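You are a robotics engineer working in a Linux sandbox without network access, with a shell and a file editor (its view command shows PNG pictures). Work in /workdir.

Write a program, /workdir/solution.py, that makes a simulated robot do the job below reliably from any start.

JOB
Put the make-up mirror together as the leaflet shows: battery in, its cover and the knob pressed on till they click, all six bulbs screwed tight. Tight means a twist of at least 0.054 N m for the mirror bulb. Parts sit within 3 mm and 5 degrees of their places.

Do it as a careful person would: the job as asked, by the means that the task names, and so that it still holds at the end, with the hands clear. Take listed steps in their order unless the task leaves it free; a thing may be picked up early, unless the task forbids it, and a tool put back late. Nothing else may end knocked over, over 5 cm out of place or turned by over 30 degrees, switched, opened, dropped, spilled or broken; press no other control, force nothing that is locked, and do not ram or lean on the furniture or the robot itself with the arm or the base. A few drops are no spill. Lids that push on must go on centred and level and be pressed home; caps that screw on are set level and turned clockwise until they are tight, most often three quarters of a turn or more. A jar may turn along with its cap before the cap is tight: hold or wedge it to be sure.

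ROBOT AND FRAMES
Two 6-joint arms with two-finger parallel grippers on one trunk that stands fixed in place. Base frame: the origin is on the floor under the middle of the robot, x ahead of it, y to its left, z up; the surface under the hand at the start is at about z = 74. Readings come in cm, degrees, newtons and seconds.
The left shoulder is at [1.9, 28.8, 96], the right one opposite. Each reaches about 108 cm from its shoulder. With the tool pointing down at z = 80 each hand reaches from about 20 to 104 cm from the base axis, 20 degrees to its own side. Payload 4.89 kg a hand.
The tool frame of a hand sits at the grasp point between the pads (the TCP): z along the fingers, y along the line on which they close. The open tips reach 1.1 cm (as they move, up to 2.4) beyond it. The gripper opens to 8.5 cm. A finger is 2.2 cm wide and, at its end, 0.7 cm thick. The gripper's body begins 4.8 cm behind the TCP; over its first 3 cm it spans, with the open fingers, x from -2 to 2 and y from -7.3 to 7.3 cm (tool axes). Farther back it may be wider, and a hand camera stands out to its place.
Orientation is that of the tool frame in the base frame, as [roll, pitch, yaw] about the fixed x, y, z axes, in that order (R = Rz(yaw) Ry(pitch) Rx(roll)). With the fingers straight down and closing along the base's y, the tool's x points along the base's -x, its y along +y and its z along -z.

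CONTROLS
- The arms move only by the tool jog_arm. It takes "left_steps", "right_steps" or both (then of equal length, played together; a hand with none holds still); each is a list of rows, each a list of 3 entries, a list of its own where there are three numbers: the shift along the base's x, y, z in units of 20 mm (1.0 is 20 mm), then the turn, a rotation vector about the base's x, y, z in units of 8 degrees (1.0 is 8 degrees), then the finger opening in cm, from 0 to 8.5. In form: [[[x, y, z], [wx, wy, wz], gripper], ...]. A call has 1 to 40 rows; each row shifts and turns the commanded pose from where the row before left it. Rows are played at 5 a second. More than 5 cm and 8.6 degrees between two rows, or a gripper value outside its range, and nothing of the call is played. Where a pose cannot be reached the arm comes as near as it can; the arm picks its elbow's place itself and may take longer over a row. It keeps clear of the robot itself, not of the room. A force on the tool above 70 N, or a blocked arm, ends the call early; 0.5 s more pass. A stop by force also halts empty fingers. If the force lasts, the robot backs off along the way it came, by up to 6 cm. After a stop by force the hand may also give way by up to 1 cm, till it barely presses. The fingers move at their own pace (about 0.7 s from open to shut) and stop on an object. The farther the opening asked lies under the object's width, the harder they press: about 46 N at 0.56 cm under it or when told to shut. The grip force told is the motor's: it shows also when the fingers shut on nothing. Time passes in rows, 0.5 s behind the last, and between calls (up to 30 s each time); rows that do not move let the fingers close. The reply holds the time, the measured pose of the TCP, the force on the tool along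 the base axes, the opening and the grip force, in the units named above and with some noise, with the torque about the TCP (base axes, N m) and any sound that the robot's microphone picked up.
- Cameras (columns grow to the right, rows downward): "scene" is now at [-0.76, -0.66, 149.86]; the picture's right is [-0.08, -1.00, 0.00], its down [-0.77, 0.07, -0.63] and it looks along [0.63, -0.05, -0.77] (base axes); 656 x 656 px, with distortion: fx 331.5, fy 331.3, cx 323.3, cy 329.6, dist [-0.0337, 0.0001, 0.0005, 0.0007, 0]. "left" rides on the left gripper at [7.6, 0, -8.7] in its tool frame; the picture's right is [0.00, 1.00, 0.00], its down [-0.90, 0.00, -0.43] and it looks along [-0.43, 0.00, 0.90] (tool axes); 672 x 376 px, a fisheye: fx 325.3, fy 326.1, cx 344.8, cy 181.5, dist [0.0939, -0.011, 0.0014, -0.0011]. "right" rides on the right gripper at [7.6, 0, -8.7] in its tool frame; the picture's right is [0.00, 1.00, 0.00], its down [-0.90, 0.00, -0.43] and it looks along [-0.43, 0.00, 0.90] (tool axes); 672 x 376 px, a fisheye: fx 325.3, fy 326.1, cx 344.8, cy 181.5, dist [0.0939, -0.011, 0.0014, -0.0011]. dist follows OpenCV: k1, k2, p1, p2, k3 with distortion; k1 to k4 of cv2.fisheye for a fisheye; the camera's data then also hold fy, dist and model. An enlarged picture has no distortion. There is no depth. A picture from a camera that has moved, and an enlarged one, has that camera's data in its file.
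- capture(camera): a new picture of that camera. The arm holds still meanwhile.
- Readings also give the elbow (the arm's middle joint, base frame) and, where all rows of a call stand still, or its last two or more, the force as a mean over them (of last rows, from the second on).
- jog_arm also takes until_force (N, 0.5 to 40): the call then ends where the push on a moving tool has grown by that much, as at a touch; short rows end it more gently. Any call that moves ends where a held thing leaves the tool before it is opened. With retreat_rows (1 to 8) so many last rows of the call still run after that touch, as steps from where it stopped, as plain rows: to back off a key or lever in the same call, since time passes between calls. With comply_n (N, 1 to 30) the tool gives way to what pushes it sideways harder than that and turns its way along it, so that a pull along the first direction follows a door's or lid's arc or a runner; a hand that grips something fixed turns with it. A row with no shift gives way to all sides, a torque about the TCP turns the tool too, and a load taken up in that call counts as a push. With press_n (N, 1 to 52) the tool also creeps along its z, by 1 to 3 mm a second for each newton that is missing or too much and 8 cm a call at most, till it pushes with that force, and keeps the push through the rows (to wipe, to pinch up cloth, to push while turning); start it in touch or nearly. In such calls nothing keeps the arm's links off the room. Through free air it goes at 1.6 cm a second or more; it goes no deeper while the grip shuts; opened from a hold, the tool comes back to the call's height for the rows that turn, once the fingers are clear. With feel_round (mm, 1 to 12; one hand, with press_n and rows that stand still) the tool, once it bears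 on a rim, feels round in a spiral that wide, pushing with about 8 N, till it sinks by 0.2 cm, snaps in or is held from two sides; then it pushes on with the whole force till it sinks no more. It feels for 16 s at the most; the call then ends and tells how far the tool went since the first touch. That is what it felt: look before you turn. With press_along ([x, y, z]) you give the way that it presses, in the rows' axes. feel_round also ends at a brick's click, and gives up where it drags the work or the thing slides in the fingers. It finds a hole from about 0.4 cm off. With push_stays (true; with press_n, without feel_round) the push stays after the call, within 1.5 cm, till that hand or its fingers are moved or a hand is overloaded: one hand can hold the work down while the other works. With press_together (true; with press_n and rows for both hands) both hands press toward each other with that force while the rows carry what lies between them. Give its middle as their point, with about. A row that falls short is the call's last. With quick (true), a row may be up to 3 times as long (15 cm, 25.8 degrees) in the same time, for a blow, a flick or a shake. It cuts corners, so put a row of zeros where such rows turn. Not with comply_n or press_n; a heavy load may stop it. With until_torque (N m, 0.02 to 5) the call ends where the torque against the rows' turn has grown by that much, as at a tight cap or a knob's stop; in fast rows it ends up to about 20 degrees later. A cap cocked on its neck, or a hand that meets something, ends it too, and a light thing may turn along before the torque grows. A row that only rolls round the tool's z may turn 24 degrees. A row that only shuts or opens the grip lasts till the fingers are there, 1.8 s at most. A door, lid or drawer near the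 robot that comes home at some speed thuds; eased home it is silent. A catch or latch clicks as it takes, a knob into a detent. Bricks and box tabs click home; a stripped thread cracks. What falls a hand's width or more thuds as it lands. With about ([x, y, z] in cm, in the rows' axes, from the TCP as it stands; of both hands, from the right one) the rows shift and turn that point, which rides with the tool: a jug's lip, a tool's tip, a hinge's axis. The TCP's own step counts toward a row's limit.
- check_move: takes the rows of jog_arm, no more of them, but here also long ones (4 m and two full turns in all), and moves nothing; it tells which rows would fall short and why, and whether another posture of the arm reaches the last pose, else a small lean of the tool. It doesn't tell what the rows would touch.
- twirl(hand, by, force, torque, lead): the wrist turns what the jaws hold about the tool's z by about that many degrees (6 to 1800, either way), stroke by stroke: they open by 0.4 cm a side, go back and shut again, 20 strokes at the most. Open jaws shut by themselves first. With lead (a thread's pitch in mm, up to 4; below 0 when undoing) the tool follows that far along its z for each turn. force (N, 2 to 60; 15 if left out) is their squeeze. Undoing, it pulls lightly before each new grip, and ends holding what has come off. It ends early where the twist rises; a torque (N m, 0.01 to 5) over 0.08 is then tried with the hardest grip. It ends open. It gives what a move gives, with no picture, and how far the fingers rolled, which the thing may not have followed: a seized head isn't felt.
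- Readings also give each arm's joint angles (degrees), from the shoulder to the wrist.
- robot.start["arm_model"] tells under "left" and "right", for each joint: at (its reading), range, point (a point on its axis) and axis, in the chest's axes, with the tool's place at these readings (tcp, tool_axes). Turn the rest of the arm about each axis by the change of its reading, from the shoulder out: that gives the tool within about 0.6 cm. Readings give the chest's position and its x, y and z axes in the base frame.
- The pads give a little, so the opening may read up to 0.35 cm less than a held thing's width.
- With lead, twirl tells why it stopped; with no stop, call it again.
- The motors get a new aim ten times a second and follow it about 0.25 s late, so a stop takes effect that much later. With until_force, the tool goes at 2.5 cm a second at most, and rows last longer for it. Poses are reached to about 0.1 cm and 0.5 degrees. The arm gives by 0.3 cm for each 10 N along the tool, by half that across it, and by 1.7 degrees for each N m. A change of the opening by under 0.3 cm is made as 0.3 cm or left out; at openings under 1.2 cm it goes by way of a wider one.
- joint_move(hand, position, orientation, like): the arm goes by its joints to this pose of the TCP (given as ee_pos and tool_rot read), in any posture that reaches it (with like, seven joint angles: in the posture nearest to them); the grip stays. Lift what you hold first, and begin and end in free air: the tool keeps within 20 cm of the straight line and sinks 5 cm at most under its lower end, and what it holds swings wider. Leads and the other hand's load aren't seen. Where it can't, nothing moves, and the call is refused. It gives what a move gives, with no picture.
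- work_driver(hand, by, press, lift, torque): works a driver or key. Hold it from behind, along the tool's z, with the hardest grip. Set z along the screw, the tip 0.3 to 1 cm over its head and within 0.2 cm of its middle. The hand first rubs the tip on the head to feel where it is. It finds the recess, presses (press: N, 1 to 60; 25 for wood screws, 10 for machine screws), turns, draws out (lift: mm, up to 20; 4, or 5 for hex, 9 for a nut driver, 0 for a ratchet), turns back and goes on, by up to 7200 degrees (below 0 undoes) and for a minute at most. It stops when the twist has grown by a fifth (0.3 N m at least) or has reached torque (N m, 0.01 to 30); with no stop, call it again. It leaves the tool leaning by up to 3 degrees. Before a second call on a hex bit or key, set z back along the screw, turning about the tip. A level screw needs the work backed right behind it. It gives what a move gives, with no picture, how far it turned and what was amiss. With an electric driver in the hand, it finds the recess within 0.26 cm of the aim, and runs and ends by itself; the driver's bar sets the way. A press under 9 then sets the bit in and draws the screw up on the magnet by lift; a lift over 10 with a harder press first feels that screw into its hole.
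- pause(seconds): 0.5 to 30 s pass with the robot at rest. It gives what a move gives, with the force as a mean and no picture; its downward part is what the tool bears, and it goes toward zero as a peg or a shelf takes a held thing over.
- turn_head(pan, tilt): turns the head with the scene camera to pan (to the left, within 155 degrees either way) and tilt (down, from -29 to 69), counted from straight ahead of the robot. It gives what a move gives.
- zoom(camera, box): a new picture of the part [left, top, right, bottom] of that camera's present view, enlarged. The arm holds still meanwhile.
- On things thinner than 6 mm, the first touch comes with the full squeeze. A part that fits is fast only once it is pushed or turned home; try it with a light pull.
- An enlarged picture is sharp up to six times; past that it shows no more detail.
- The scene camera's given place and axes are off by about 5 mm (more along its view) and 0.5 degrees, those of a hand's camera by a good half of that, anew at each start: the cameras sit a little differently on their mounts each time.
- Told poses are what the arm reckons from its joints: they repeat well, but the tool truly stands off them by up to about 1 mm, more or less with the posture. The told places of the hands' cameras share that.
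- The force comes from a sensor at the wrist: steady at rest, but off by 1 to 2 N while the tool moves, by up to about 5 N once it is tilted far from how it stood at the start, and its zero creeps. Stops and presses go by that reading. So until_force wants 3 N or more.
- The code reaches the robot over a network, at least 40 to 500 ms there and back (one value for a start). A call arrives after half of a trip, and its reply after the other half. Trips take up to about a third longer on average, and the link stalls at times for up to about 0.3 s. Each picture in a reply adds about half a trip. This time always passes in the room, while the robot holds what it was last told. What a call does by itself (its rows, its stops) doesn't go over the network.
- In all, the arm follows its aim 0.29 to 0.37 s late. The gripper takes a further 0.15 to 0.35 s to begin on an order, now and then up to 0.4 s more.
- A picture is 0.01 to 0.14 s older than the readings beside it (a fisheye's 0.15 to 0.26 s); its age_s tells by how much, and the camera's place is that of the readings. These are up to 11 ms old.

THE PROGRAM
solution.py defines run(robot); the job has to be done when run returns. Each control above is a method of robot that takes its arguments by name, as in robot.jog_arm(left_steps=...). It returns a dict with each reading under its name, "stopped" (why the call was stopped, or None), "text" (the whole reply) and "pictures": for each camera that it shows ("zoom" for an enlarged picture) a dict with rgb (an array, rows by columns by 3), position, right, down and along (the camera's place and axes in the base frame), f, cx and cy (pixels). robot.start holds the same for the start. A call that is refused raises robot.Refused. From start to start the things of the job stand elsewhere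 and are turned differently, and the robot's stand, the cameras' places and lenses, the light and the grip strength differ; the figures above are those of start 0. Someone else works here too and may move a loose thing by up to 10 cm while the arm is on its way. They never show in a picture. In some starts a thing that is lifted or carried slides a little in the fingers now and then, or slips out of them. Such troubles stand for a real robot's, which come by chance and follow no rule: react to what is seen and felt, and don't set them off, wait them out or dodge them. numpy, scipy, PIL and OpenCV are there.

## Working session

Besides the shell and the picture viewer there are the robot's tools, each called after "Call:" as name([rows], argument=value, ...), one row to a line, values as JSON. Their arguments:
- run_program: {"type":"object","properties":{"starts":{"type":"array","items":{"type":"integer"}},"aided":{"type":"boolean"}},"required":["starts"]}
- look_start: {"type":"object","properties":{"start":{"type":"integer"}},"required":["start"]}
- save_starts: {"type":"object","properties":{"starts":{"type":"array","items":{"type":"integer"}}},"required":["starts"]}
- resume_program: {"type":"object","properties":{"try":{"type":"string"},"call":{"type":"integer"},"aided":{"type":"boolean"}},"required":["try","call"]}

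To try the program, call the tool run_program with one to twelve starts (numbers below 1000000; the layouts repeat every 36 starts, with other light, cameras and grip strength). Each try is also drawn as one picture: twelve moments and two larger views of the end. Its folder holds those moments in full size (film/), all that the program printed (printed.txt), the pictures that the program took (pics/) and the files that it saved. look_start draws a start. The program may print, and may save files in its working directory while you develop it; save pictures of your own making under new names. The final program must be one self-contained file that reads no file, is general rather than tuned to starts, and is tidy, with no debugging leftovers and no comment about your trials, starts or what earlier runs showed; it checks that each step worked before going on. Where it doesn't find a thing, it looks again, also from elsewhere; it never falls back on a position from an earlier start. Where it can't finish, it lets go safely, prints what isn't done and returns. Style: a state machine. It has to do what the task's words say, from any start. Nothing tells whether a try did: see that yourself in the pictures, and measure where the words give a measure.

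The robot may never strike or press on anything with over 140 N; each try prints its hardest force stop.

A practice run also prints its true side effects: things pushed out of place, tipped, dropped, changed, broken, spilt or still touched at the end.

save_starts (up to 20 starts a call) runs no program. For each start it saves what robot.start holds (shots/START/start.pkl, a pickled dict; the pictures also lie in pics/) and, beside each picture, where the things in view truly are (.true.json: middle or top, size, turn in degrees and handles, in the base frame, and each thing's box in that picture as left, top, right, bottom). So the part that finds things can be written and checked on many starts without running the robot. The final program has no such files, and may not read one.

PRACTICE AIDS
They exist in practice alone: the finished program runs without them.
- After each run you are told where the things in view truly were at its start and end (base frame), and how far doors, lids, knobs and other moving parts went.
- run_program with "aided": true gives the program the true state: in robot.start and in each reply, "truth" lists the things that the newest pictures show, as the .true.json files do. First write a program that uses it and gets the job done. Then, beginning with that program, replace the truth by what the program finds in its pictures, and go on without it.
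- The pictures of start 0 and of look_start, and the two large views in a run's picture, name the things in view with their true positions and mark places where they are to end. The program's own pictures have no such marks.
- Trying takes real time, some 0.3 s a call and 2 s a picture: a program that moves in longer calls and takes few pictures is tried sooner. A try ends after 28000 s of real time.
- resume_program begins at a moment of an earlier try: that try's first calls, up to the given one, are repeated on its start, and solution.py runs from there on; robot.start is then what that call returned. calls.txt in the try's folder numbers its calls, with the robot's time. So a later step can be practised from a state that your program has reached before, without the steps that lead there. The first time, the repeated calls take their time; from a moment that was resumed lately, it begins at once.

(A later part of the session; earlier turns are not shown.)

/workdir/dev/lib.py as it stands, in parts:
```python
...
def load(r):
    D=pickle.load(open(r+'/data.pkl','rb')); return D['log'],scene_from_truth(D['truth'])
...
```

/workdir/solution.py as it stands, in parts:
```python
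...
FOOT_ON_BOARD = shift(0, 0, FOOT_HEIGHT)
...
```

```bash
cd /workdir; cat dev/src/f_work.py | sed -n 330,602p
```

```text
        self.check_hold()
        if thing.kind not in COUNT:
            self.look_at_held(arms.picture(hand))

    def placing(self, goals):
        """The goal that the hand can best bring its thing to as it is held, and the wrist's sign; or None."""
        if not goals:
            return None
        space = Space(self.hand, self.scene.blocks(self.held), self.arms.joints(OTHER[self.hand]),
                      opening_for(self.width))
        stations = put_stations(goals, inverse(self.hold))
        cost, sign, q = postures(space, stations, SLACK)
        sight = moved(stations[:, 1], np.linspace(CAMERA[:3, 3], self.hold[:3, 3], 12)[:-2])
        cost += [goal.dislike for goal in goals] + effort(q, self.arms.joints(self.hand))
        cost += np.clip(1.8 - block_gaps(sight, space.blocks).min(1), 0, 3)
        return (goals[cost.argmin()], sign[cost.argmin()]) if np.isfinite(cost.min()) else None

    def put(self, goals):
        """Carries the held thing to one of the goals, lines it up by sight and lets go of it there."""
        thing, nudges, choice = self.held, list(NUDGES), None
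        if thing.kind == 'bulb':        # from higher up the camera sees past the bulbs that stand about
            goals = goals + [replace(goal, hover=goal.hover + 3, dislike=goal.dislike + 0.6) for goal in goals]
        for _ in range(len(NUDGES) + 4):
            choice = (choice and self.placing([choice[0]])) or self.placing(goals)
            if not choice or not nudges:
                break
            goal, sign = choice
            self.reach(self.tool_over(goal, goal.hover), sign)
            self.check_hold()
            self.look_at_goal(goal)
            off = step_between(self.arms.tool(self.hand), self.tool_over(goal, goal.hover))
            if np.abs(off / [1, 1, 1, 6, 6, 6]).max() < 0.5 and self.lower(goal, nudges.pop(0)):
                return self.let_go(goal)
        raise Setback(f'the {thing.kind} could not be brought into its place')

    def set_aside(self):
        """Puts the held thing down where it can be taken up again."""
        thing = self.held
        rings = self.scene.standing_goals(thing) if thing.kind == 'bulb' else []
        self.put(rings if self.placing(rings) else self.scene.resting_goals(thing))

    def set_down(self):
        """Lowers the held thing straight down until it bears, and lets go of it."""
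        arms, hand = self.arms, self.hand
        arms.line(hand, shift(0, 0, TABLE_Z - arms.tool(hand)[2, 3]) @ arms.tool(hand), 0.4, 1, until_force=5)
        raise self.give_up_hold('had to be set down')

    def tool_over(self, goal, height):
        return shift(0, 0, height) @ goal.pose @ inverse(self.hold)

    def lower(self, goal, nudge):
        """Lowers the held thing until it bears; if it has not gone into its place, lifts it again and says so."""
        arms, hand, kind = self.arms, self.hand, self.held.kind
        across = unit(arms.tool(hand)[:3, 1] * (1, 1, 0))
        aside = shift(*(nudge[0] * np.cross(across, Z) + nudge[1] * across))

        def above():
            return arms.tool(hand)[2, 3] - self.tool_over(goal, 0)[2, 3]

        arms.settle(hand, aside @ self.tool_over(goal, goal.hover - 0.6), 0.04)
        arms.sounds.clear()
        note('above', arms.force(hand), items=[(kind, arms.tool(hand) @ self.hold)])  # DEV
        arms.line(hand, aside @ self.tool_over(goal, -0.12 if goal.place else -0.6), 0.15, 1, until_force=5)
        note('lowered', above(), arms.force(hand), arms.sounds, items=[(kind, arms.tool(hand) @ self.hold)])  # DEV
        if goal.place and above() > ENGAGED[kind]:
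            arms.play(hand, [], 2, press_n=8, press_along=[0, 0, -1], feel_round=2 if kind == 'bulb' else 3)
            note('felt', above(), step_between(self.tool_over(goal, 0), arms.tool(hand)), arms.force(hand), arms.sounds, items=[(kind, arms.tool(hand) @ self.hold)])  # DEV
            arms.play(hand, (0, 0, 0.2, 0, 0, 0), 1)
        self.check_hold()
        if goal.place is None:
            return True
        if above() < ENGAGED[kind]:
            felt = step_between(self.tool_over(goal, 0), arms.tool(hand))
            self.scene.update(goal.base, shift(*felt[:2], 0) @ goal.base.pose)
            return True
        arms.line(hand, shift(0, 0, goal.hover - above()) @ arms.tool(hand), 0.5, 1)
        return False

    def let_go(self, goal):
        thing = self.held
        self.held, thing.place = None, goal.place
        if (thing.kind, goal.place) == ('frame', 'seat'):
            # The frame may sink onto the fingers; they draw out level, so that it does not ride along on them.
            self.scene.update(thing, goal.base.pose @ SEAT['frame'])
            self.release(self.width, goal.back_off + 1.5, thing.pose[:3, 2])
        else:
            self.scene.update(thing, goal.pose)
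            self.release(self.width)
        note('let go', self.arms.force(self.hand), self.arms.sounds, (inverse(thing.pose) @ self.arms.tool(self.hand))[:3, 3], items=[(thing.kind, thing.pose)])  # DEV
        if goal.place is not None:
            self.check_place(thing)

    def check_place(self, thing):
        """Makes sure by sight that a thing sits where it was put."""
        small = thing.kind in COUNT
        view = self.arms.enlarged(self.hand, thing.pose[:3, 3], 6) if small else self.arms.picture(self.hand)
        about = thing.pose if small else thing.pose @ shift(0, -11.5, 0)
        pose, quality = fit([view], SHAPE[thing.kind], thing.pose, [0.2 if small else 0.45] * 3 + [2] * 3,
                            self.scene.blockers(thing), about)
        off = step_between(about, pose @ inverse(thing.pose) @ about)[:3]
        note('placed', thing.kind, quality, off, step_between(thing.pose, pose), view=view, items=[(thing.kind, pose)])  # DEV
        if quality < 0.35 or np.linalg.norm(off if small else off * Z) > 0.6:
            raise self.lose(thing, 'did not stay in its place')
        if not small:       # the foot may have slid with the frame
            foot = self.scene.one('foot')
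            self.scene.update(foot, shift(*off[:2], 0) @ foot.pose)

    def press(self, thing):
        """Presses a part down with the shut fingertips until it clicks."""
        arms, hand, top = self.arms, self.hand, thing.pose @ shift(0, 0, SIZE[thing.kind][2] / 2)
        ways = list(product((0, 12, -12, 25, -25), range(0, 360, 30)))
        tools = np.array([top @ turn(Z, heading) @ turn(X, 180) @ turn(Y, tilt)
                          @ shift(0.9 * np.sign(tilt), 0, -tip_reach(0)) for tilt, heading in ways])
        stations = np.stack([shift(0, 0, height) @ tools for height in (0.0, 2.0)], 1)
        options = []
        for hand in HANDS:
            cost, sign, q = postures(Space(hand, self.scene.blocks(thing), PARKS[0], 0), stations)
            cost += [abs(tilt) / 8 for tilt, _ in ways] + 2 * effort(q, arms.joints(hand))
            options.append((cost.min(), hand, sign[cost.argmin()], *stations[cost.argmin()]))
        cost, hand, sign, touching, hovering = min(options, key=lambda option: option[0])
        if not np.isfinite(cost):
            raise Setback(f'the {thing.kind} cannot be reached to press it')
        self.take_turn(hand)
        self.set_jaws(0)
        self.reach(hovering, sign)
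        arms.settle(hand, hovering, 0.08)
        arms.line(hand, shift(0, 0, -0.3) @ touching, 0.2, until_force=5)
        note('touch', step_between(touching, arms.tool(hand)), arms.force(hand), arms.sounds)  # DEV
        for force in (14, 23, 32, 41, 48, 52):
            arms.play(hand, [], 6, press_n=force, press_along=[0, 0, -1])
            note('press', force, step_between(touching, arms.tool(hand)), arms.force(hand), arms.sounds)  # DEV
            if arms.clicked():
                break
        arms.settle(hand, hovering, 0.3)
        if not arms.clicked():
            raise self.lose(thing, 'did not click')
        thing.fast = True

    # -- screwing

    def look_at_socket(self, index, pulled=0.0):
        """Measures the standing frame, above all around one socket, and the bulb in the hand.

        The frame stands where it was, or has followed a pull by `pulled`.
        """
        frame, tool = self.scene.one('frame'), self.arms.tool(self.hand)
        mouth = frame.pose @ shift(*SOCKETS[index], SOCKET_MOUTH)
        views = [self.arms.picture(self.hand), self.arms.enlarged(self.hand, moved(mouth, (0, 0, 2)), 4.5)]
        blockers = self.scene.blockers(frame, self.held)
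        if self.held:
            self.look_at_held(views[1])
            blockers.append((tool @ self.hold, SHAPE['bulb']))
        for doubt in ((0.3, 0.1, 0.3, 0.6 + 2 * pulled, 1.0, 0.4), (1.2, 0.1, 1.2, 1.0, 5.0, 0.5)):
            seen, quality = best_of(fit(views, SHAPE['frame'], frame.pose @ shift(0, 0, out), doubt, blockers, mouth)
                                    for out in {0.0, pulled})
            if quality > GOOD_FIT:
                break
        note('socket', index, quality, step_between(mouth, seen @ inverse(frame.pose) @ mouth), view=views[0], items=[('frame', seen)])  # DEV
        note('', view=views[1], items=[('frame', seen)])  # DEV
        if quality < GOOD_FIT:
            self.scene.one('foot').lost = True
            raise Setback('the mirror is not where it was')
        self.scene.update(frame, seen)

    def start_thread(self, index):
        """Sets the held bulb into a socket, turns it until the thread holds it and lets go of it."""
        arms, hand, bulb, frame = self.arms, self.hand, self.held, self.scene.one('frame')
        for nudge in [(0, 0), *NUDGES]:
            stroke = self.scene.stroke(frame.pose, index, hand, arms.joints(OTHER[hand]), inverse(self.hold),
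                                       bulb, SLACK)
            note('stroke', index, stroke.sign, stroke.start, stroke.length)  # DEV
            if stroke.length < FIRST_TURN[0]:
                break
            angles = np.arange(0, min(stroke.length, FIRST_TURN[1]) + 1, 7.5)
            start = stroke.start + (stroke.length - angles[-1]) / 2

            def tool_at(depth, angle=0.0):
                return (in_socket(frame.pose, index, depth) @ shift(*nudge, 0) @ turn(Z, -start - angle)
                        @ inverse(self.hold))

            self.reach(tool_at(-1.5), stroke.sign)
            self.check_hold()
            for _ in range(3):
                before = arms.tool(hand)
                self.look_at_socket(index)
                arms.settle(hand, tool_at(-0.7), 0.04)
                if np.linalg.norm(np.cross(arms.tool(hand)[:3, 3] - before[:3, 3], frame.pose[:3, 2])) < 0.25:
                    break
            if self.turn_in(index, tool_at, angles):
                self.held, bulb.place = None, ('socket', index)
                bulb.pose = in_socket(frame.pose, index, THREAD_START + PITCH * angles[-1] / 360)
                return self.release(GLOBE)
            self.check_hold()
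        raise Setback('the bulb did not catch in its socket')

    def depth_in(self, index):
        """How deep the held bulb's tip is in a socket."""
        mouth = in_socket(self.scene.one('frame').pose, index, 0)
        return -(inverse(mouth) @ self.arms.tool(self.hand) @ self.hold)[2, 3]

    def turn_in(self, index, tool_at, angles):
        """Pushes the bulb lightly on the thread and turns it; unless it then holds on, draws it out again."""
        arms, hand, frame = self.arms, self.hand, self.scene.one('frame')
        outward = frame.pose[:3, 2]
        # The frame gives way to the push, the more so the higher up it is pushed.
        pushed = THREAD_START + 0.1 + 0.008 * (in_socket(frame.pose, index)[2, 3] - BOARD_Z - FOOT_HEIGHT)
        free = arms.steady_force(hand) @ outward
        arms.line(hand, tool_at(pushed), 0.15, 1, until_force=5)
        note('in', self.depth_in(index), pushed, bool(arms.now['stopped']), arms.steady_force(hand) @ outward - free, items=[('bulb', arms.tool(hand) @ self.hold), ('frame', frame.pose)])  # DEV
        if self.depth_in(index) > THREAD_START - 0.2:
            tools = np.array([tool_at(pushed + PITCH * angle / 360, angle) for angle in angles])
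            arms.play(hand, step_between(tools[:-1], tools[1:]), 1)
            note('turned', self.depth_in(index), arms.now['stopped'], arms.steady_force(hand) @ outward - free, arms.sounds, items=[('bulb', arms.tool(hand) @ self.hold), ('frame', frame.pose)])  # DEV
            rest = THREAD_START + PITCH * angles[-1] / 360
            if self.holds_on(index, free, rest):
                arms.line(hand, shift(*(self.depth_in(index) - rest) * outward) @ arms.tool(hand), 0.3, 1)
                return True
        arms.line(hand, shift(*(self.depth_in(index) + 1.5) * outward) @ arms.tool(hand), 0.4, 1, until_force=6)
        return False

    def holds_on(self, index, free, rest):
        """Pulls lightly at the bulb: in the thread it resists, or else the light mirror is seen to follow it."""
        arms, hand, frame = self.arms, self.hand, self.scene.one('frame')
        standing, outward = frame.pose, frame.pose[:3, 2]
        for _ in range(7):
            arms.play(hand, (*0.16 * outward, 0, 0, 0), 1)
            pull = free - arms.steady_force(hand) @ outward
            note('pull', self.depth_in(index), pull)  # DEV
            if pull > PULL:
                return True
        try:
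            self.look_at_socket(index, max(rest - 0.1 - self.depth_in(index), 0))
        except Setback:
            return True     # in doubt it is safer to let go than to drag the mirror along
        followed = self.depth_in(index) > 0.1
        note('followed', self.depth_in(index))  # DEV
        self.scene.update(frame, standing)
        return followed

    def tighten(self, index, plan):
        """Twirls the bulb in a socket until it has twice stood up to the twist."""
        arms, hand, frame, bulb = self.arms, plan.hand, self.scene.one('frame'), self.scene.at(('socket', index))
        depth = -moved(inverse(in_socket(frame.pose, index, 0)), bulb.pose[:3, 3])[2]

        angle = min(plan.length - 2 * STROKE_STEP, 120)

        def tool_at(depth):
            return in_socket(frame.pose, index, depth) @ turn(Z, -plan.start - (plan.length - angle) / 2) @ AXIAL_GRASP

        self.take_turn(hand, plan.park)
        self.set_jaws(opening_for(GLOBE))
        self.reach(self.farthest_behind(tool_at(0.5), plan.sign, 4.0), plan.sign)
        self.look_at_socket(index)
        arms.settle(hand, tool_at(-1.5), 0.05)
        stopped, stalls = arms.line(hand, tool_at(depth), 0.4, 1, until_force=6), 0
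        total = []  # DEV
        for _ in range(0 if stopped else 18):
            arms.settle(hand, tool_at(depth), 0.08)
            reply = arms.call('twirl', hand=hand, by=float(angle), force=10, torque=TIGHT, lead=10 * PITCH)
            stopped, rolled = reply['stopped'] or '', abs(reply['fingers rolled'])
            total.append(round(rolled) if not stopped else (round(rolled), stopped[:14]))  # DEV
            depth = min(depth + PITCH * rolled / 360, BULB_TIP - BULB_COLLAR)
            stalls = (stalls + 1 if rolled < 10 else 1) if 'twist' in stopped else 0
            if stalls == 2 or 'nothing' in stopped:
                break
        note('twirled', index, total, depth, arms.sounds, items=[('bulb', in_socket(frame.pose, index)), ('frame', frame.pose)])  # DEV
        self.release(GLOBE)
        bulb.pose = in_socket(frame.pose, index, BULB_TIP - BULB_COLLAR if stalls == 2 else depth)
        self.look_at_socket(index)      # the frame has some play in the foot
        self.check_place(bulb)
        if stalls < 2:
            raise Setback('the bulb did not get tight')
        bulb.fast = True
```

```bash
cd /workdir; ls runs/045_start3023 | head -20; cat runs/045_start3023/printed.txt | head -60; wc -l runs/045_start3023/calls.txt; cat dev/build.sh; cat dev/mock.py | head -150
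```

```text
calls.txt
film
film.png
pics
printed.txt
solution.py
insert_battery: the left hand was stopped on its way: stopped in row 7 (left hand): the held thing left the tool; the commanded pose is now the measured one
recover: the battery is no longer held
place_foot: the left hand was stopped on its way: stopped in row 7 (left hand): the held thing left the tool; the commanded pose is now the measured one
recover: the foot is no longer held
Not done: bulb 1, bulb 3, bulb 4, bulb 5, bulb 6
404 runs/045_start3023/calls.txt
#!/bin/bash
cd /workdir
if [ "$1" = final ]; then cat dev/src/*.py | grep -v '# DEV$' > solution.py; else cat dev/src/*.py dev/note.py > solution.py; fi
python -m py_compile solution.py && wc -l solution.py
# kinematics-only stand-in for the robot and the cameras: finds dead ends of the planning
exec(open('/workdir/dev/lib.py').read())
import io,contextlib,traceback
LAY=pickle.load(open('/workdir/dev/layouts2.pkl','rb'))
REAL=WORK_RANGE+np.array([[-8,8],[-4,4],[-8,6],[-6,6],[-6,6],[-8,8]])
class FakeArms(Arms):
    def __init__(s):
        s.q={h:PARKS[0].copy() for h in HANDS}; s.jaws={h:8.5 for h in HANDS}; s.mount_error={h:np.eye(4) for h in HANDS}; s.sounds=[]; s.now={'stopped':None,'left_gripper_force':0,'right_gripper_force':0}; s.w=None; s.calls=0
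    def tool(s,h): return forward(h,s.q[h])[0][0]
    def joints(s,h): return s.q[h].copy()
    def opening(s,h): return s.w.width if s.w.held and h==s.w.hand else s.jaws[h]
    def squeeze(s,h): return 20
    def force(s,h): return np.zeros(3)
    def steady_force(s,h): return np.zeros(3)
    def clicked(s): return True
    def play(s,hand,steps,rest=0,**o):
        s.calls+=1
        for step in np.reshape(steps,(-1,6)):
            q=backward(hand,stepped(s.tool(hand),step),np.sign(s.q[hand][4]))[0]
            if np.isnan(q).any() or (q<REAL[:,0]).any() or (q>REAL[:,1]).any() or np.abs(q-s.q[hand]).max()>90:
                s.w.log.append('short %s %s'%(s.q[hand],q)); return FELL_SHORT
            s.q[hand]=q
        return None
    def follow(s,hand,route,pace=1):
        s.calls+=1; s.q[hand]=np.array(route[-1])+s.w.rng.normal(0,.05,6); return True
    def picture(s,h): return True
    def enlarged(s,*a): return True
    def call(s,c,**a): return {'stopped':'twist','fingers rolled':0}
class FakeWorker(Worker):
    def __init__(s,lay,seed,trouble):
        s.arms,s.scene=FakeArms(),Scene(); s.arms.w=s; s.hand='left'; s.held=s.hold=s.width=s.last_seen=None; s.calibrated=[]; s.moves=0
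        s.rng=np.random.default_rng(seed); s.log=[]; s.trouble=trouble
        s.all=[Thing(k,p.copy(),pl) for k,p,pl in LAY[lay]]; s.hidden=[]
        for t in s.all:
            if t.place is None and t.kind in COUNT: s.jit(t,.1,3)
            if t.kind=='leaflet': s.jit(t,.3,.7)
    def jit(s,t,xy,a,z=0): 
        s.scene.update(t,stepped(t.pose,np.r_[s.rng.normal(0,xy,2),s.rng.normal(0,z),0,0,s.rng.normal(0,a)]))
    def locate(s):
        s.scene.things=[t for t in s.all if t.kind not in COUNT]; s.hidden=[t for t in s.all if t.kind in COUNT]; return []
    def calibrate(s,h): s.calibrated.append(h)
    def survey(s):
        if s.hidden:
            s.look_down_on(s.spot_of(s.hidden[0].pose) if s.last_seen is not None else (8,-3))
            for t in s.hidden: t.lost=False
            s.scene.things+=s.hidden; s.hidden=[]
        return []
    def find_again(s,t):
        s.look_down_on(s.spot_of(t.pose))
        if t.kind=='frame' and distance(t.pose,s.scene.one('foot').pose@SEAT['frame'])<2: t.place='seat'
        s.jit(t,.1,.3); t.lost=False
    def lose(s,t,why):
        e=Worker.lose(s,t,why)
        if t.kind in COUNT: s.hidden.append(t)
        return e
    def scatter(s,t,near,most):
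        for _ in range(300):
            p=near+np.r_[s.rng.uniform(-most,most,2),0]; b=moved(inverse(s.scene.one('board').pose),p)
            if np.linalg.norm(p-near)>most or not(-36<b[0]<50 and -21<b[1]<19): continue
            g=s.scene.ground_under(p)
            if g>BOARD_Z: continue
            P=shift(p[0],p[1],g+RESTING_HEIGHT[t.kind])@turn(Z,s.rng.uniform(0,360))@(turn(X,90) if t.kind=='bulb' else np.eye(4))
            if s.scene.has_room(t.kind,shift(0,0,.35)@P,.1,t): t.pose=P; return True
    def look_again_at(s,t):
        if t.kind in COUNT and t.place is None and s.rng.random()<s.trouble and s.scatter(t,t.pose[:3,3],10):
            raise s.lose(t,'was moved (mock) to %s'%moved(inverse(s.scene.one('board').pose),t.pose[:3,3]))
        if t.kind=='bulb' and t.place is None and not hasattr(t,'rolled'):
            t.rolled=1; P=shift(*unit(np.cross(t.pose[:3,2],Z))*s.rng.normal(0,.4))@t.pose
            if s.scene.has_room('bulb',shift(0,0,.35)@P,0,t): t.pose=P
        s.jit(t,.05,1.5 if t.kind=='bulb' else .2)
    def look_at_held(s,view):
        s.hold=s.hold@motion(np.r_[s.rng.normal(0,.04,3),s.rng.normal(0,.6,3)])
    def look_at_goal(s,goal):
        t=s.held
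        if t.kind in COUNT and s.rng.random()<s.trouble:
            e=s.lose(t,'slipped (mock)'); s.release(s.width); s.scatter(t,t.pose[:3,3],7) or s.scatter(t,t.pose[:3,3],20); s.log.append('to %s'%moved(inverse(s.scene.one('board').pose),t.pose[:3,3])); raise e
        s.look_at_held(0)
    def let_go(s,goal):
        t=s.held; Worker.let_go(s,goal)
        if t.kind=='foot': s.jit(t,.2,1.2)
        if t.kind=='frame' and goal.place is None: t.pose=t.pose@turn(X,s.rng.normal(0,1.5))
    def check_place(s,t): pass
    def look_at_socket(s,index,pulled=0):
        f=s.scene.one('frame'); base=s.scene.one('foot').pose@SEAT['frame']@shift(0,-18.5,0)
        if not hasattr(s,'sway') or s.rng.random()<.3: s.sway=np.r_[0,0,0,s.rng.normal(0,.7),s.rng.normal(0,.7),s.rng.normal(0,.2)]
        s.scene.update(f,base@motion(s.sway)@shift(0,18.5,0))
    def holds_on(s,*a): return True
    def travel(s,hand,q):
        try: Worker.travel(s,hand,q)
        except Setback: s.log.append('NOWAY %s %s -> %s %s %s'%(hand,s.arms.q[hand],q,s.space(hand).gaps(s.arms.q[hand]),s.space(hand).gaps(np.nan_to_num(q)))); raise
def one(lay,seed,trouble):
    job=Job.__new__(Job); w=job.worker=FakeWorker(lay,seed,trouble); job.scene=w.scene; job.views=[]; job.tries_to_free=0
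    class O:
        def write(s,x):
            if x.strip(): w.log.append(x.strip())
        def flush(s): pass
    t0=time.process_time()
    with contextlib.redirect_stdout(O()):
        try: job.run()
        except Exception: w.log.append('Traceback '+traceback.format_exc()[-500:])
    return job,w,time.process_time()-t0
if __name__=='__main__':
    trouble=float(sys.argv[1])
    for seed in eval(sys.argv[2]):
        job,w,t=one(seed%36,seed,trouble); ok=w.log[-1].startswith('The mirror is put')
        f=step_between(w.scene.one('board').pose@FOOT_ON_BOARD,w.scene.one('foot').pose)
        print('OK  ' if ok else 'FAIL',seed,seed%36,'cpu %.0f'%t,'moves',w.moves,'foot',f[[0,1,5]].round(0),flush=True)
        seen=[]
        for l in w.log[:-1 if ok else None]:
            if l[:14] not in seen and l not in seen and (not ok or ('mock' not in l and not l.startswith('to '))): print('      ',l[:230] if 'Traceback' not in l else l,flush=True)
            seen.append(l[:14] if l.startswith(("NOWAY","short")) else l)
        if not ok: pickle.dump(dict(things=[{k:v for k,v in t.__dict__.items() if k!='rolled'} for t in w.scene.things],q=w.arms.q,jaws=w.arms.jaws),open('/tmp/mock_%d.pkl'%seed,'wb'))
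```

```bash
cd /workdir; cat dev/src/a_geom.py
```

```text
"""Puts the make-up mirror together: battery, cover, knob, frame and six bulbs.

Lengths are in cm, angles in degrees, poses are 4 x 4 matrices in the base frame.
"""
from copy import deepcopy
from dataclasses import dataclass, replace
from heapq import heappop, heappush
from itertools import product

import cv2
import numpy as np
from scipy.sparse.csgraph import dijkstra
from scipy.spatial import ConvexHull
from scipy.spatial.transform import Rotation

HANDS = ('left', 'right')
OTHER = {'left': 'right', 'right': 'left'}
X, Y, Z = np.eye(3)


# ---------------------------------------------------------------- poses

def unit(v):
    v = np.asarray(v, float)
    return v / np.maximum(np.linalg.norm(v, axis=-1, keepdims=True), 1e-12)


def motion(delta):
    """Pose from a shift and a rotation vector; takes one or many."""
    delta = np.asarray(delta, float)
    T = np.zeros(delta.shape[:-1] + (4, 4))
    T[..., :3, :3] = Rotation.from_rotvec(delta[..., 3:], degrees=True).as_matrix()
    T[..., :3, 3] = delta[..., :3]
    T[..., 3, 3] = 1
    return T


def shift(x, y, z):
    return motion([x, y, z, 0, 0, 0])


def turn(axis, angle):
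    return motion(np.r_[0, 0, 0, np.multiply(axis, angle)])


def pose_of(point, z_axis, x_hint):
    z = unit(z_axis)
    x = unit(x_hint - z * np.dot(x_hint, z))
    T = shift(*point)
    T[:3, :3] = np.c_[x, np.cross(z, x), z]
    return T


def inverse(T):
    return np.linalg.inv(T)


def moved(T, points):
    """Points given in the frame T, in the frame that T is given in."""
    return np.asarray(points, float) @ np.swapaxes(T[..., :3, :3], -1, -2) + (
        T[:3, 3] if T.ndim == 2 else T[..., None, :3, 3])


def step_between(A, B):
    """Shift and rotation vector, along the base axes, that lead from A to B."""
    spin = Rotation.from_matrix(B[..., :3, :3] @ np.swapaxes(A[..., :3, :3], -1, -2))
    return np.concatenate([B[..., :3, 3] - A[..., :3, 3], spin.as_rotvec(degrees=True)], -1)


def stepped(T, step):
    out = motion(step) @ shift(*-T[:3, 3]) @ T
    out[..., :3, 3] += T[:3, 3]
    return out


def distance(A, B):
    return float(np.linalg.norm(A[:3, 3] - B[:3, 3]))


def angle_between(u, v):
    return float(np.degrees(np.arccos(np.clip(unit(u) @ unit(v), -1, 1))))


# ---------------------------------------------------------------- the arms

SIDE = {'left': -1.0, 'right': 1.0}
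SHOULDER = {'left': np.array([6.0, 42.0, 96.0]), 'right': np.array([6.0, -42.0, 96.0])}
UPPER_ARM, FOREARM, WRIST_OFFSET, WRIST_LINK, TOOL_LENGTH = 42.5, 39.2, 13.4, 10.0, 24.2
# The joints' ranges, less a margin at their ends and at the stretched elbow.
WORK_RANGE = np.array([[-130, 130], [-85, 106], [9, 157.5], [-60, 267], [-153, 153], [-168, 168]], float)
PLANNED_BEND = 14.0     # the least that plans leave of the elbow's bend, since things may lie a little farther off
PARKS = [np.array([a, -24.0, 82.0, 64.0, 90.0, a]) for a in (-20.0, 10.0, -55.0, 35.0)]


def arm_axes(hand, swing):
    """Directions along and across the plane in which the arm folds."""
    zero = np.zeros_like(swing)
    return (np.stack([np.cos(swing), SIDE[hand] * np.sin(swing), zero], -1),
            np.stack([-np.sin(swing), SIDE[hand] * np.cos(swing), zero], -1))


def in_plane(ahead, pitch):
    return np.sin(pitch)[:, None] * ahead + np.cos(pitch)[:, None] * Z


def forward(hand, q):
    """Tool poses for rows of joint angles, and the two ends of each of the arm's links."""
    swing, lift, bend, nod, wag, roll = np.radians(np.atleast_2d(q)).T
    ahead, across = arm_axes(hand, swing)
    pitch = lift + bend - nod + np.pi / 2
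    shoulder = np.broadcast_to(SHOULDER[hand], ahead.shape)
    elbow = shoulder + UPPER_ARM * in_plane(ahead, lift)
    wrist = elbow + FOREARM * in_plane(ahead, lift + bend)
    link = in_plane(ahead, pitch)
    knee = wrist + WRIST_OFFSET * across
    centre = knee + WRIST_LINK * link
    z = np.cos(wag)[:, None] * across + np.sin(wag)[:, None] * in_plane(ahead, pitch + np.pi / 2)
    x = -np.cos(roll)[:, None] * link - SIDE[hand] * np.sin(roll)[:, None] * np.cross(z, link)
    T = np.zeros((len(z), 4, 4))
    T[:, :3] = np.stack([x, np.cross(z, x), z, centre + TOOL_LENGTH * z], -1)
    T[:, 3, 3] = 1
    links = [(shoulder - 12 * Z, shoulder + 2 * Z),
             (shoulder + 3.8 * across, shoulder + 15.8 * across),
             (shoulder + 13.8 * across, elbow + 13.8 * across),
             (elbow + 2.7 * across, elbow + 14.7 * across),
             (elbow + 0.7 * across, wrist + 0.7 * across),
             (wrist - 1.3 * across, wrist + 12.7 * across),
             (knee - link, centre + link),
             (centre - 2.7 * z, centre + 9 * z)]
    return T, links


def backward(hand, T, wrist_sign):
    """Joint angles for many tool poses with the wrist bent one way; NaN where out of reach."""
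    T = np.reshape(T, (-1, 4, 4))
    z = T[:, :3, 2]
    centre = T[:, :3, 3] - TOOL_LENGTH * z - SHOULDER[hand]
    with np.errstate(invalid='ignore'):
        swing = (np.arctan2(SIDE[hand] * centre[:, 1], centre[:, 0])
                 - np.arcsin(WRIST_OFFSET / np.hypot(centre[:, 0], centre[:, 1])))
        ahead, across = arm_axes(hand, swing)
        wag = wrist_sign * np.arccos(np.clip((z * across).sum(1), -1, 1))
        pitch = np.arctan2(wrist_sign * (z * ahead).sum(1), wrist_sign * z[:, 2]) - np.pi / 2
        out = (centre * ahead).sum(1) - WRIST_LINK * np.sin(pitch)
        up = centre[:, 2] - WRIST_LINK * np.cos(pitch)
        bend = np.arccos((out ** 2 + up ** 2 - UPPER_ARM ** 2 - FOREARM ** 2) / (2 * UPPER_ARM * FOREARM))
    lift = np.arctan2(out, up) - np.arctan2(FOREARM * np.sin(bend), UPPER_ARM + FOREARM * np.cos(bend))
    link = in_plane(ahead, pitch)
    x = T[:, :3, 0]
    roll = np.arctan2(-SIDE[hand] * (x * np.cross(z, link)).sum(1), -(x * link).sum(1))
    q = np.degrees(np.stack([swing, lift, bend, lift + bend + np.pi / 2 - pitch, wag, roll], -1))
    q[:, 3] = (q[:, 3] + 76) % 360 - 76
    return q


def workable(q):
    with np.errstate(invalid='ignore'):
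        return ((q >= WORK_RANGE[:, 0]) & (q <= WORK_RANGE[:, 1])).all(-1)


def tip_reach(opening):
    """How far the fingertips stand out beyond the TCP."""
    return np.sqrt(5.75 ** 2 - (opening / 2 - 0.55) ** 2) - 3.3


LINK_RADII = (6.0, 6.0, 5.0, 5.5, 3.8, 4.0, 4.0, 4.0)
LINK_BALLS = (3, 3, 9, 3, 10, 4, 4, 4)
LINK_OF_BALL = np.repeat(np.arange(8), LINK_BALLS)
BALL_RADII = np.repeat(LINK_RADII, LINK_BALLS)
BALL_MARGINS = np.where(LINK_OF_BALL == 4, 2.6, 1.6)    # what the links keep clear around them
BALL_MARGINS[sum(LINK_BALLS[:5]) - 1] = 4.9             # the forearm's housing stands well out beyond the wrist


def link_balls(links):
    return np.concatenate([a[:, None] + np.linspace(0, 1, n)[:, None] * (b - a)[:, None]
                           for (a, b), n in zip(links, LINK_BALLS)], 1)


def gripper_balls(opening):
    """Balls (x, y, z, radius) in the tool frame that wrap fingers, body and camera."""
    tip, pad = tip_reach(opening), opening / 2
    finger = [(x, pad + 0.56, tip - back, 0.52) for x in (-0.75, 0, 0.75) for back in (0.36, 1.2)]
    finger += [(x, pad + 0.8, tip - 2.3, 0.85) for x in (-0.5, 0.5)]
    finger += [(x, pad + 1.1, tip - 3.9, 1.25) for x in (-0.7, 0.7)]
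    finger += [(0, pad + 2.3, tip - 4.3, 1.15), (0, pad / 2 + 4.15, tip / 2 - 5.65, 1.3),
               (0, 5.9, -7.0, 1.4), (0, 2.2, -7.0, 2.5), (-4.3, 1.0, -9.2, 1.8), (8.0, 0.9, -9.5, 2.5)]
    body = [(0, 0, -10.0, 4.35), (0, 0, -13.0, 4.35), (-4.3, 0, -11.0, 1.8),
            (7.6, 0, -11.0, 2.5), (5.2, 0, -12.0, 1.6)]
    finger = np.array(finger)
    return np.vstack([finger, finger * [1, -1, 1, 1], body])


# ---------------------------------------------------------------- keeping clear

def block(centre, size, radius=0.0):
    """A box with rounded edges: its pose, the half sizes of its core and the rounding."""
    return shift(*centre), np.maximum(np.divide(size, 2.0) - radius, 0), radius


def placed(T, blocks):
    return [(T @ pose, half, radius) for pose, half, radius in blocks]


def balls_of(blocks):
    """Balls that stand for blocks while they are carried."""
    balls = []
    for pose, half, radius in blocks:
        grid = [np.linspace(-h, h, int(np.ceil(h / 1.6)) + 1) for h in half]
        balls += [(*point, radius + 0.1) for point in moved(pose, list(product(*grid)))]
    return np.array(balls)


def block_gaps(points, blocks):
    """Distance from each point to the nearest of the blocks."""
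    flat = points.reshape(-1, 3).astype(np.float32)
    gaps = np.full(len(flat), np.inf, np.float32)
    for pose, half, radius in blocks:
        over = np.abs((flat - pose[:3, 3].astype(np.float32)) @ pose[:3, :3].astype(np.float32))
        over -= half.astype(np.float32)
        inside = np.minimum(np.maximum(np.maximum(over[:, 0], over[:, 1]), over[:, 2]), 0)
        np.maximum(over, 0, out=over)
        np.minimum(gaps, np.sqrt(np.einsum('ij,ij->i', over, over)) + inside - np.float32(radius), out=gaps)
    return gaps.reshape(points.shape[:-1])


def ball_gap(a, a_radii, b, b_radii):
    """Smallest gap between two sets of balls, for each row of the first."""
    squares = (a * a).sum(-1)[..., :, None] + (b * b).sum(-1)[..., None, :] - 2 * a @ np.swapaxes(b, -1, -2)
    return (np.sqrt(np.maximum(squares, 0)) - a_radii[:, None] - b_radii).min((-1, -2))


ROBOT_BLOCKS = [block((1.5, 0, 70), (29, 112, 19.6)), block((-9.5, 0, 115), (11, 11, 80), 5.5),
                block((-5, 0, 152), (22, 22, 16), 6)] + [block((6, y, 80), (24, 24, 8)) for y in (-42, 42)]
WRIGGLE = np.array([0.6, 0.6, 0.6, 3, 3, 3])    # the tool's steps out of a tight spot


class Space:
    """The room that one arm has, with the other arm standing still."""

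    def __init__(self, hand, blocks, other_q, opening, load=()):
        self.hand, self.blocks = hand, ROBOT_BLOCKS + blocks
        self.tool = gripper_balls(opening)
        if load:
            balls = balls_of(load)
            balls[:, 3] += 0.06 * np.linalg.norm(balls[:, :3], axis=1)      # it may tilt between the pads
            self.tool = np.vstack([self.tool, balls])
        T, links = forward(OTHER[hand], other_q)
        gripper = gripper_balls(8.5)
        self.other = np.vstack([link_balls(links)[0], moved(T[0], gripper[:, :3])])
        self.other_radii = np.r_[BALL_RADII, gripper[:, 3]]

    def gaps(self, q):
        """Spare room at each row of joint angles; below zero the arm comes too close."""
        T, links = forward(self.hand, q)
        arm = link_balls(links)
        balls = np.concatenate([arm, moved(T, self.tool[:, :3])], 1)
        radii = np.r_[BALL_RADII, self.tool[:, 3]]
        link = np.r_[LINK_OF_BALL, np.full(len(self.tool), 8)]

        def own(near, far):
            return ball_gap(balls[:, near], radii[near], balls[:, far], radii[far])

        free = link >= 2
        room = block_gaps(balls[:, free], self.blocks) - np.r_[BALL_RADII + BALL_MARGINS, self.tool[:, 3]][free]
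        # The arm's own links are known exactly, so a little spare room between them counts as much.
        folded = np.minimum(own(link >= 5, link <= 2) - 3.3, own(link == 8, (link == 3) | (link == 4)) - 2.6)
        return np.min([room.min(1), np.maximum(folded, 3 * folded),
                       ball_gap(balls, radii, self.other, self.other_radii) - 3.5], 0)

    def rate(self, stations, wrist_sign, slack=0.0):
        """For sequences of tool poses (n, k, 4, 4): the least spare room, and the joint angles."""
        n, k = stations.shape[:2]
        q = backward(self.hand, stations, wrist_sign).reshape(n, k, 6)
        with np.errstate(invalid='ignore'):
            good = (workable(q) & (np.abs(q[..., 4]) > 7) & ((q[..., 2] > PLANNED_BEND) | (slack > 0))).all(1)
            good &= (np.abs(np.diff(q, axis=1)) < 60).all((1, 2))
        room = np.full(n, -np.inf)
        for i in range(k):
            if good.any():
                gaps = self.gaps(q[good, i]) + slack
                room[good] = gaps if i == 0 else np.minimum(room[good], gaps)
                good &= room >= 0
        return room, q

    def route(self, start, goal):
        """Joint angles to pass through, in straight lines, from start to goal; None if there is no way."""
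        ends = np.array([start, goal])
        end_room = np.minimum(self.gaps(ends) - 0.15, 1.0)
        if self.line_is_free(start, goal, end_room):
            return ends
        rng = np.random.default_rng(0)
        for spread in (12, 28, 50):
            nodes = np.vstack([ends, self.waypoints(ends, spread, rng)])
            room = np.r_[end_room, np.ones(len(nodes) - 2)]
            tcp = forward(self.hand, nodes)[0][:, :3, 3]
            cost = (np.linalg.norm((nodes[:, None] - nodes) * [1, 1, 1, 0.5, 0.5, 0.3], axis=-1)
                    + np.linalg.norm(tcp[:, None] - tcp, axis=-1) + 4)
            known = set()
            for _ in range(400):
                length, before = dijkstra(cost, indices=1, return_predecessors=True)
                if not np.isfinite(length[0]):
                    break
                chain = [0]
                while chain[-1] != 1:
                    chain.append(before[chain[-1]])
                for i, j in zip(chain, chain[1:]):
                    if (i, j) not in known and not self.line_is_free(nodes[i], nodes[j], room[[i, j]]):
                        cost[i, j] = cost[j, i] = np.inf
                        break
                    known.add((i, j))
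                else:
                    return nodes[chain]
        return None

    def high_route(self, start, goal, high):
        """A route that keeps to a higher space as far as it can, or None."""
        for space in (high, self):
            ends = [self.way_out(end, space) for end in (start, goal)]
            across = None if any(end is None for end in ends) else space.route(*ends)
            if across is not None:
                return [start, *across, goal]
        return self.route(start, goal)

    def way_out(self, q, narrower):
        """The nearest joint angles above, behind or beside these that are free in a narrower space too, or None."""
        T = forward(self.hand, q)[0][0]
        homeward = unit((SHOULDER[self.hand] - T[:3, 3]) * (1, 1, 0))
        ways = sorted(product((0, 2, 4, 7, 11), (0, 3, 6), (0, 0.7), (0, 3.5, -3.5)),
                      key=lambda way: way[0] * (1 + way[2]) + way[1] + 3 * abs(way[3]))
        tools = np.array([shift(*(up * (Z + home * homeward))) @ T @ shift(aside, 0, -back)
                          for up, back, home, aside in ways])
        nodes = np.vstack([q, backward(self.hand, tools[1:], np.sign(q[4]))])
        nodes = nodes[workable(nodes)]
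        nodes = nodes[np.abs(nodes - q).max(1) < 45]
        room = np.array([min(self.gaps(q)[0] - 0.15, 0.3), 0.3])
        gaps = narrower.gaps(nodes) if len(nodes) else np.zeros(0)
        clear = [*nodes[gaps > 1.15], *nodes[(gaps > 0.3) & (gaps <= 1.15)]]
        return next((node for node in clear if self.line_is_free(q, node, room, 0.35)), None)

    def wriggle_out(self, q):
        """Joint angles that lead out of a tight spot, as far as that can be done, by small shifts and turns."""
        start, room = forward(self.hand, q)[0][0], self.gaps(q)[0]
        lowest, highest = np.minimum(WORK_RANGE[:, 0], q), np.maximum(WORK_RANGE[:, 1], q)
        steps = np.vstack([np.eye(6, dtype=int), -np.eye(6, dtype=int)])
        chains, frontier = {(0,) * 6: [q]}, [(0.0, (0,) * 6)]
        while frontier and room < 1.5 and len(chains) < 3000:
            cell = heappop(frontier)[1]
            cells, chain = cell + steps, chains[cell]
            nodes = backward(self.hand, start @ motion(cells * WRIGGLE), np.sign(q[4]))
            with np.errstate(invalid='ignore'):
                good = ((nodes >= lowest) & (nodes <= highest) & (np.abs(nodes - chain[-1]) < 15)).all(1)
            good &= [tuple(cell) not in chains for cell in cells]
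            for cell, node, gap in zip(cells[good], nodes[good], self.gaps(nodes[good]) if good.any() else []):
                if gap > 1.5 and workable(node):
                    return [*chain, node]
                if gap > min(room - 0.15, 0.2):
                    chains[tuple(cell)] = [*chain, node]
                    heappush(frontier, (0.05 * len(chain) - gap - 0.12 * np.linalg.norm(cell[:3]), tuple(cell)))
        return [q]

    def waypoints(self, ends, spread, rng):
        """Free postures above and behind the two ends, and around the line between them."""
        found = [PARKS[0]]
        for q, T in zip(ends, forward(self.hand, ends)[0]):
            near = [shift(0, 0, up) @ T @ shift(0, 0, -back) for up in (0, 4, 10, 22) for back in (0, 5, 12)]
            found += list(backward(self.hand, np.array(near[1:]), np.sign(q[4])))
        share = rng.uniform(0, 1, (120, 1)) + rng.normal(0, spread / 100, (120, 6))
        around = ends[0] + np.clip(share, 0, 1) * (ends[1] - ends[0])
        around += rng.normal(0, spread, (120, 6)) * [0.6, 0.5, 0.6, 1, 1, 1] - [0, spread / 3, 0, 0, 0, 0]
        nodes = np.vstack([found, around])
        nodes = nodes[workable(nodes)]
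        nodes = nodes[np.abs(nodes[:, 4]) > 16]
        return nodes[self.gaps(nodes) > 1.2][:70]

    def line_is_free(self, a, b, end_room, most=1.0):
        travel = np.abs(b - a) @ [1.5, 1.4, 1.0, 0.5, 0.4, 0.25]
        share = np.linspace(0, 1, int(travel / 2.0) + 3)
        # The room asked for grows from what the ends have to `most`.
        wanted = np.minimum(np.minimum(end_room[0] + 0.08 * travel * share,
                                       end_room[1] + 0.08 * travel * (1 - share)), most)
        q = a + share[:, None] * (b - a)
        return all((self.gaps(q[part]) >= wanted[part]).all() for part in (slice(2, None, 5), slice(None)))
```

```bash
cd /workdir; dev/build.sh; cat dev/lib.py; cat > /tmp/yaw.py <<'E'
exec(open('/workdir/dev/lib.py').read())
LAY=pickle.load(open('/workdir/dev/layouts2.pkl','rb'))
for l in range(36):
    b=[p for k,p,pl in LAY[l] if k=='board'][0]
    f=b@FOOT_ON_BOARD
    print(l, f[:3,3].round(0), round(np.degrees(np.arctan2(f[1,0],f[0,0]))), end=' | ')
    if l%3==2: print()
E
python /tmp/yaw.py; tail -30 runs/045_start3023/calls.txt | cut -c1-200; cp dev/final_v4.py solution.py
```

```text
2486 solution.py
import sys,time,pickle,glob,os; sys.path.insert(0,'/workdir/dev')
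for f in sorted(glob.glob('/workdir/dev/src/*.py'))+['/workdir/dev/truthscene.py','/workdir/dev/note.py']: exec(compile(open(f).read(),f,'exec'))
from sh import tile,small
np.set_printoptions(precision=2,suppress=True,linewidth=200)
RUNS=sorted(glob.glob('/workdir/runs/009_*')+glob.glob('/workdir/runs/010_*'),key=lambda r:int(r.split('start')[1]))
def load(r):
    D=pickle.load(open(r+'/data.pkl','rb')); return D['log'],scene_from_truth(D['truth'])
def mk(p,err=np.eye(4)): return View(p,p['hand'],p['tool'],p['opening'],err)
def draw(view,items,k=2,blockers=(),crop=None,label=''):
    a=cv2.resize(view.picture['rgb'][:,:,::-1],None,fx=k,fy=k,interpolation=cv2.INTER_CUBIC); allp=[]
    a=(255*(a/255.)**.8).astype(np.uint8)
    for shape,pose in items:
        o=Outline(view,shape,pose,blockers,500); allp.append(o.pixels)
        for u in o.pixels: cv2.circle(a,tuple(int(round(v)) for v in (u+.5)*k-.5),1 if k>2 else 0,(0,0,255),-1)
    if crop:
        P=np.vstack(allp)*k
        if len(P):
            c=(P.min(0)+P.max(0))/2; x,y=np.clip(c-crop/2,0,np.maximum(np.array(a.shape[1::-1])-crop,0)).astype(int); a=a[y:y+crop,x:x+crop].copy()
        else: a=a[:crop,:crop].copy()
    cv2.putText(a,label,(4,16),0,.5,(0,255,255),1)
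    return a

def loadlog(r):
    L=pickle.load(open(glob.glob('/workdir/runs/%s*/log.pkl'%r)[0] if '/' not in r else r,'rb'))
    for p in L: p['rgb']=cv2.imdecode(p['rgb'],1)
    return L
def mkv(p): return View(p,p['hand'],p['tool'],p['opening'],p['mount'])
def scene_of(p):
    sc=Scene(); sc.things=[Thing(*t) for t in p['things']]; return sc
def state(r,n=None):
    S=pickle.load(open(glob.glob('/workdir/runs/%s/states.pkl'%r)[0],'rb')); d=pickle.loads(S[max(S) if n is None else n])
    sc=Scene(); sc.things=[Thing(**t) for t in d['things']]; return sc,d
def parts(sp,q):
    T,links=forward(sp.hand,q); arm=link_balls(links); balls=np.concatenate([arm,moved(T,sp.tool[:,:3])],1)
    radii=np.r_[BALL_RADII,sp.tool[:,3]]; link=np.r_[LINK_OF_BALL,np.full(len(sp.tool),8)]
    own=lambda a,b: ball_gap(balls[:,a],radii[a],balls[:,b],radii[b])
    free=link>=2; room=block_gaps(balls[:,free],sp.blocks)-np.r_[BALL_RADII+BALL_MARGINS,sp.tool[:,3]][free]
    rob=block_gaps(balls[:,free],ROBOT_BLOCKS)-np.r_[BALL_RADII+BALL_MARGINS,sp.tool[:,3]][free]
    return dict(room=room.min(1),link=link[free][room.argmin(1)],robot=rob.min(1),own52=own(link>=5,link<=2)-3.3,own834=own(link==8,(link==3)|(link==4))-2,other=ball_gap(balls,radii,sp.other,sp.other_radii)-3.5)
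0 [80.  2. 76.] -135 | 1 [90. 13. 76.] -135 | 2 [49. 13. 76.] -90 | 
3 [83. 20. 76.] -135 | 4 [83. 13. 76.] -135 | 5 [83.  6. 76.] -135 | 
6 [44. 18. 76.] -90 | 7 [83. 13. 76.] -135 | 8 [79. 10. 76.] -135 | 
9 [54. 18. 76.] -90 | 10 [83.  6. 76.] -135 | 11 [54. 53. 76.] -90 | 
12 [83.  6. 76.] -135 | 13 [49. 58. 76.] -90 | 14 [50. 58. 76.] -90 | 
15 [90. 13. 76.] -135 | 16 [80.  2. 76.] -135 | 17 [44. 18. 76.] -90 | 
18 [83. 13. 76.] -135 | 19 [83. -1. 76.] -135 | 20 [83. 13. 76.] -135 | 
21 [87.  2. 76.] -135 | 22 [49. 58. 76.] -90 | 23 [49. 58. 76.] -90 | 
24 [45. 18. 76.] -90 | 25 [80. 10. 76.] -135 | 26 [80. 10. 76.] -135 | 
27 [83. -1. 76.] -135 | 28 [44. 18. 76.] -90 | 29 [55. 18. 76.] -90 | 
30 [54. 18. 76.] -90 | 31 [94. 10. 76.] -135 | 32 [50. 58. 76.] -90 | 
33 [50. 53. 76.] -90 | 34 [83. 13. 76.] -135 | 35 [50. 58. 76.] -90 | 
375 967.6 s zoom
376 968.3 s zoom
377 979.8 s jog_arm
378 980.0 s zoom
379 981.9 s jog_arm
380 983.2 s jog_arm
381 986.0 s jog_arm
382 988.0 s jog_arm
383 990.2 s jog_arm
384 999.2 s jog_arm
385 999.4 s capture
386 999.6 s zoom
387 1002.0 s jog_arm
388 1003.2 s jog_arm
389 1004.4 s jog_arm
390 1005.7 s jog_arm
391 1007.1 s jog_arm
392 1009.7 s jog_arm
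393 1015.6 s jog_arm
394 1016.9 s jog_arm
395 1018.3 s jog_arm
396 1019.6 s jog_arm
397 1021.0 s jog_arm
398 1022.2 s jog_arm
399 1023.7 s jog_arm
400 1025.1 s jog_arm
401 1027.2 s jog_arm
402 1029.0 s jog_arm
403 1035.5 s jog_arm
404 1037.5 s jog_arm
```

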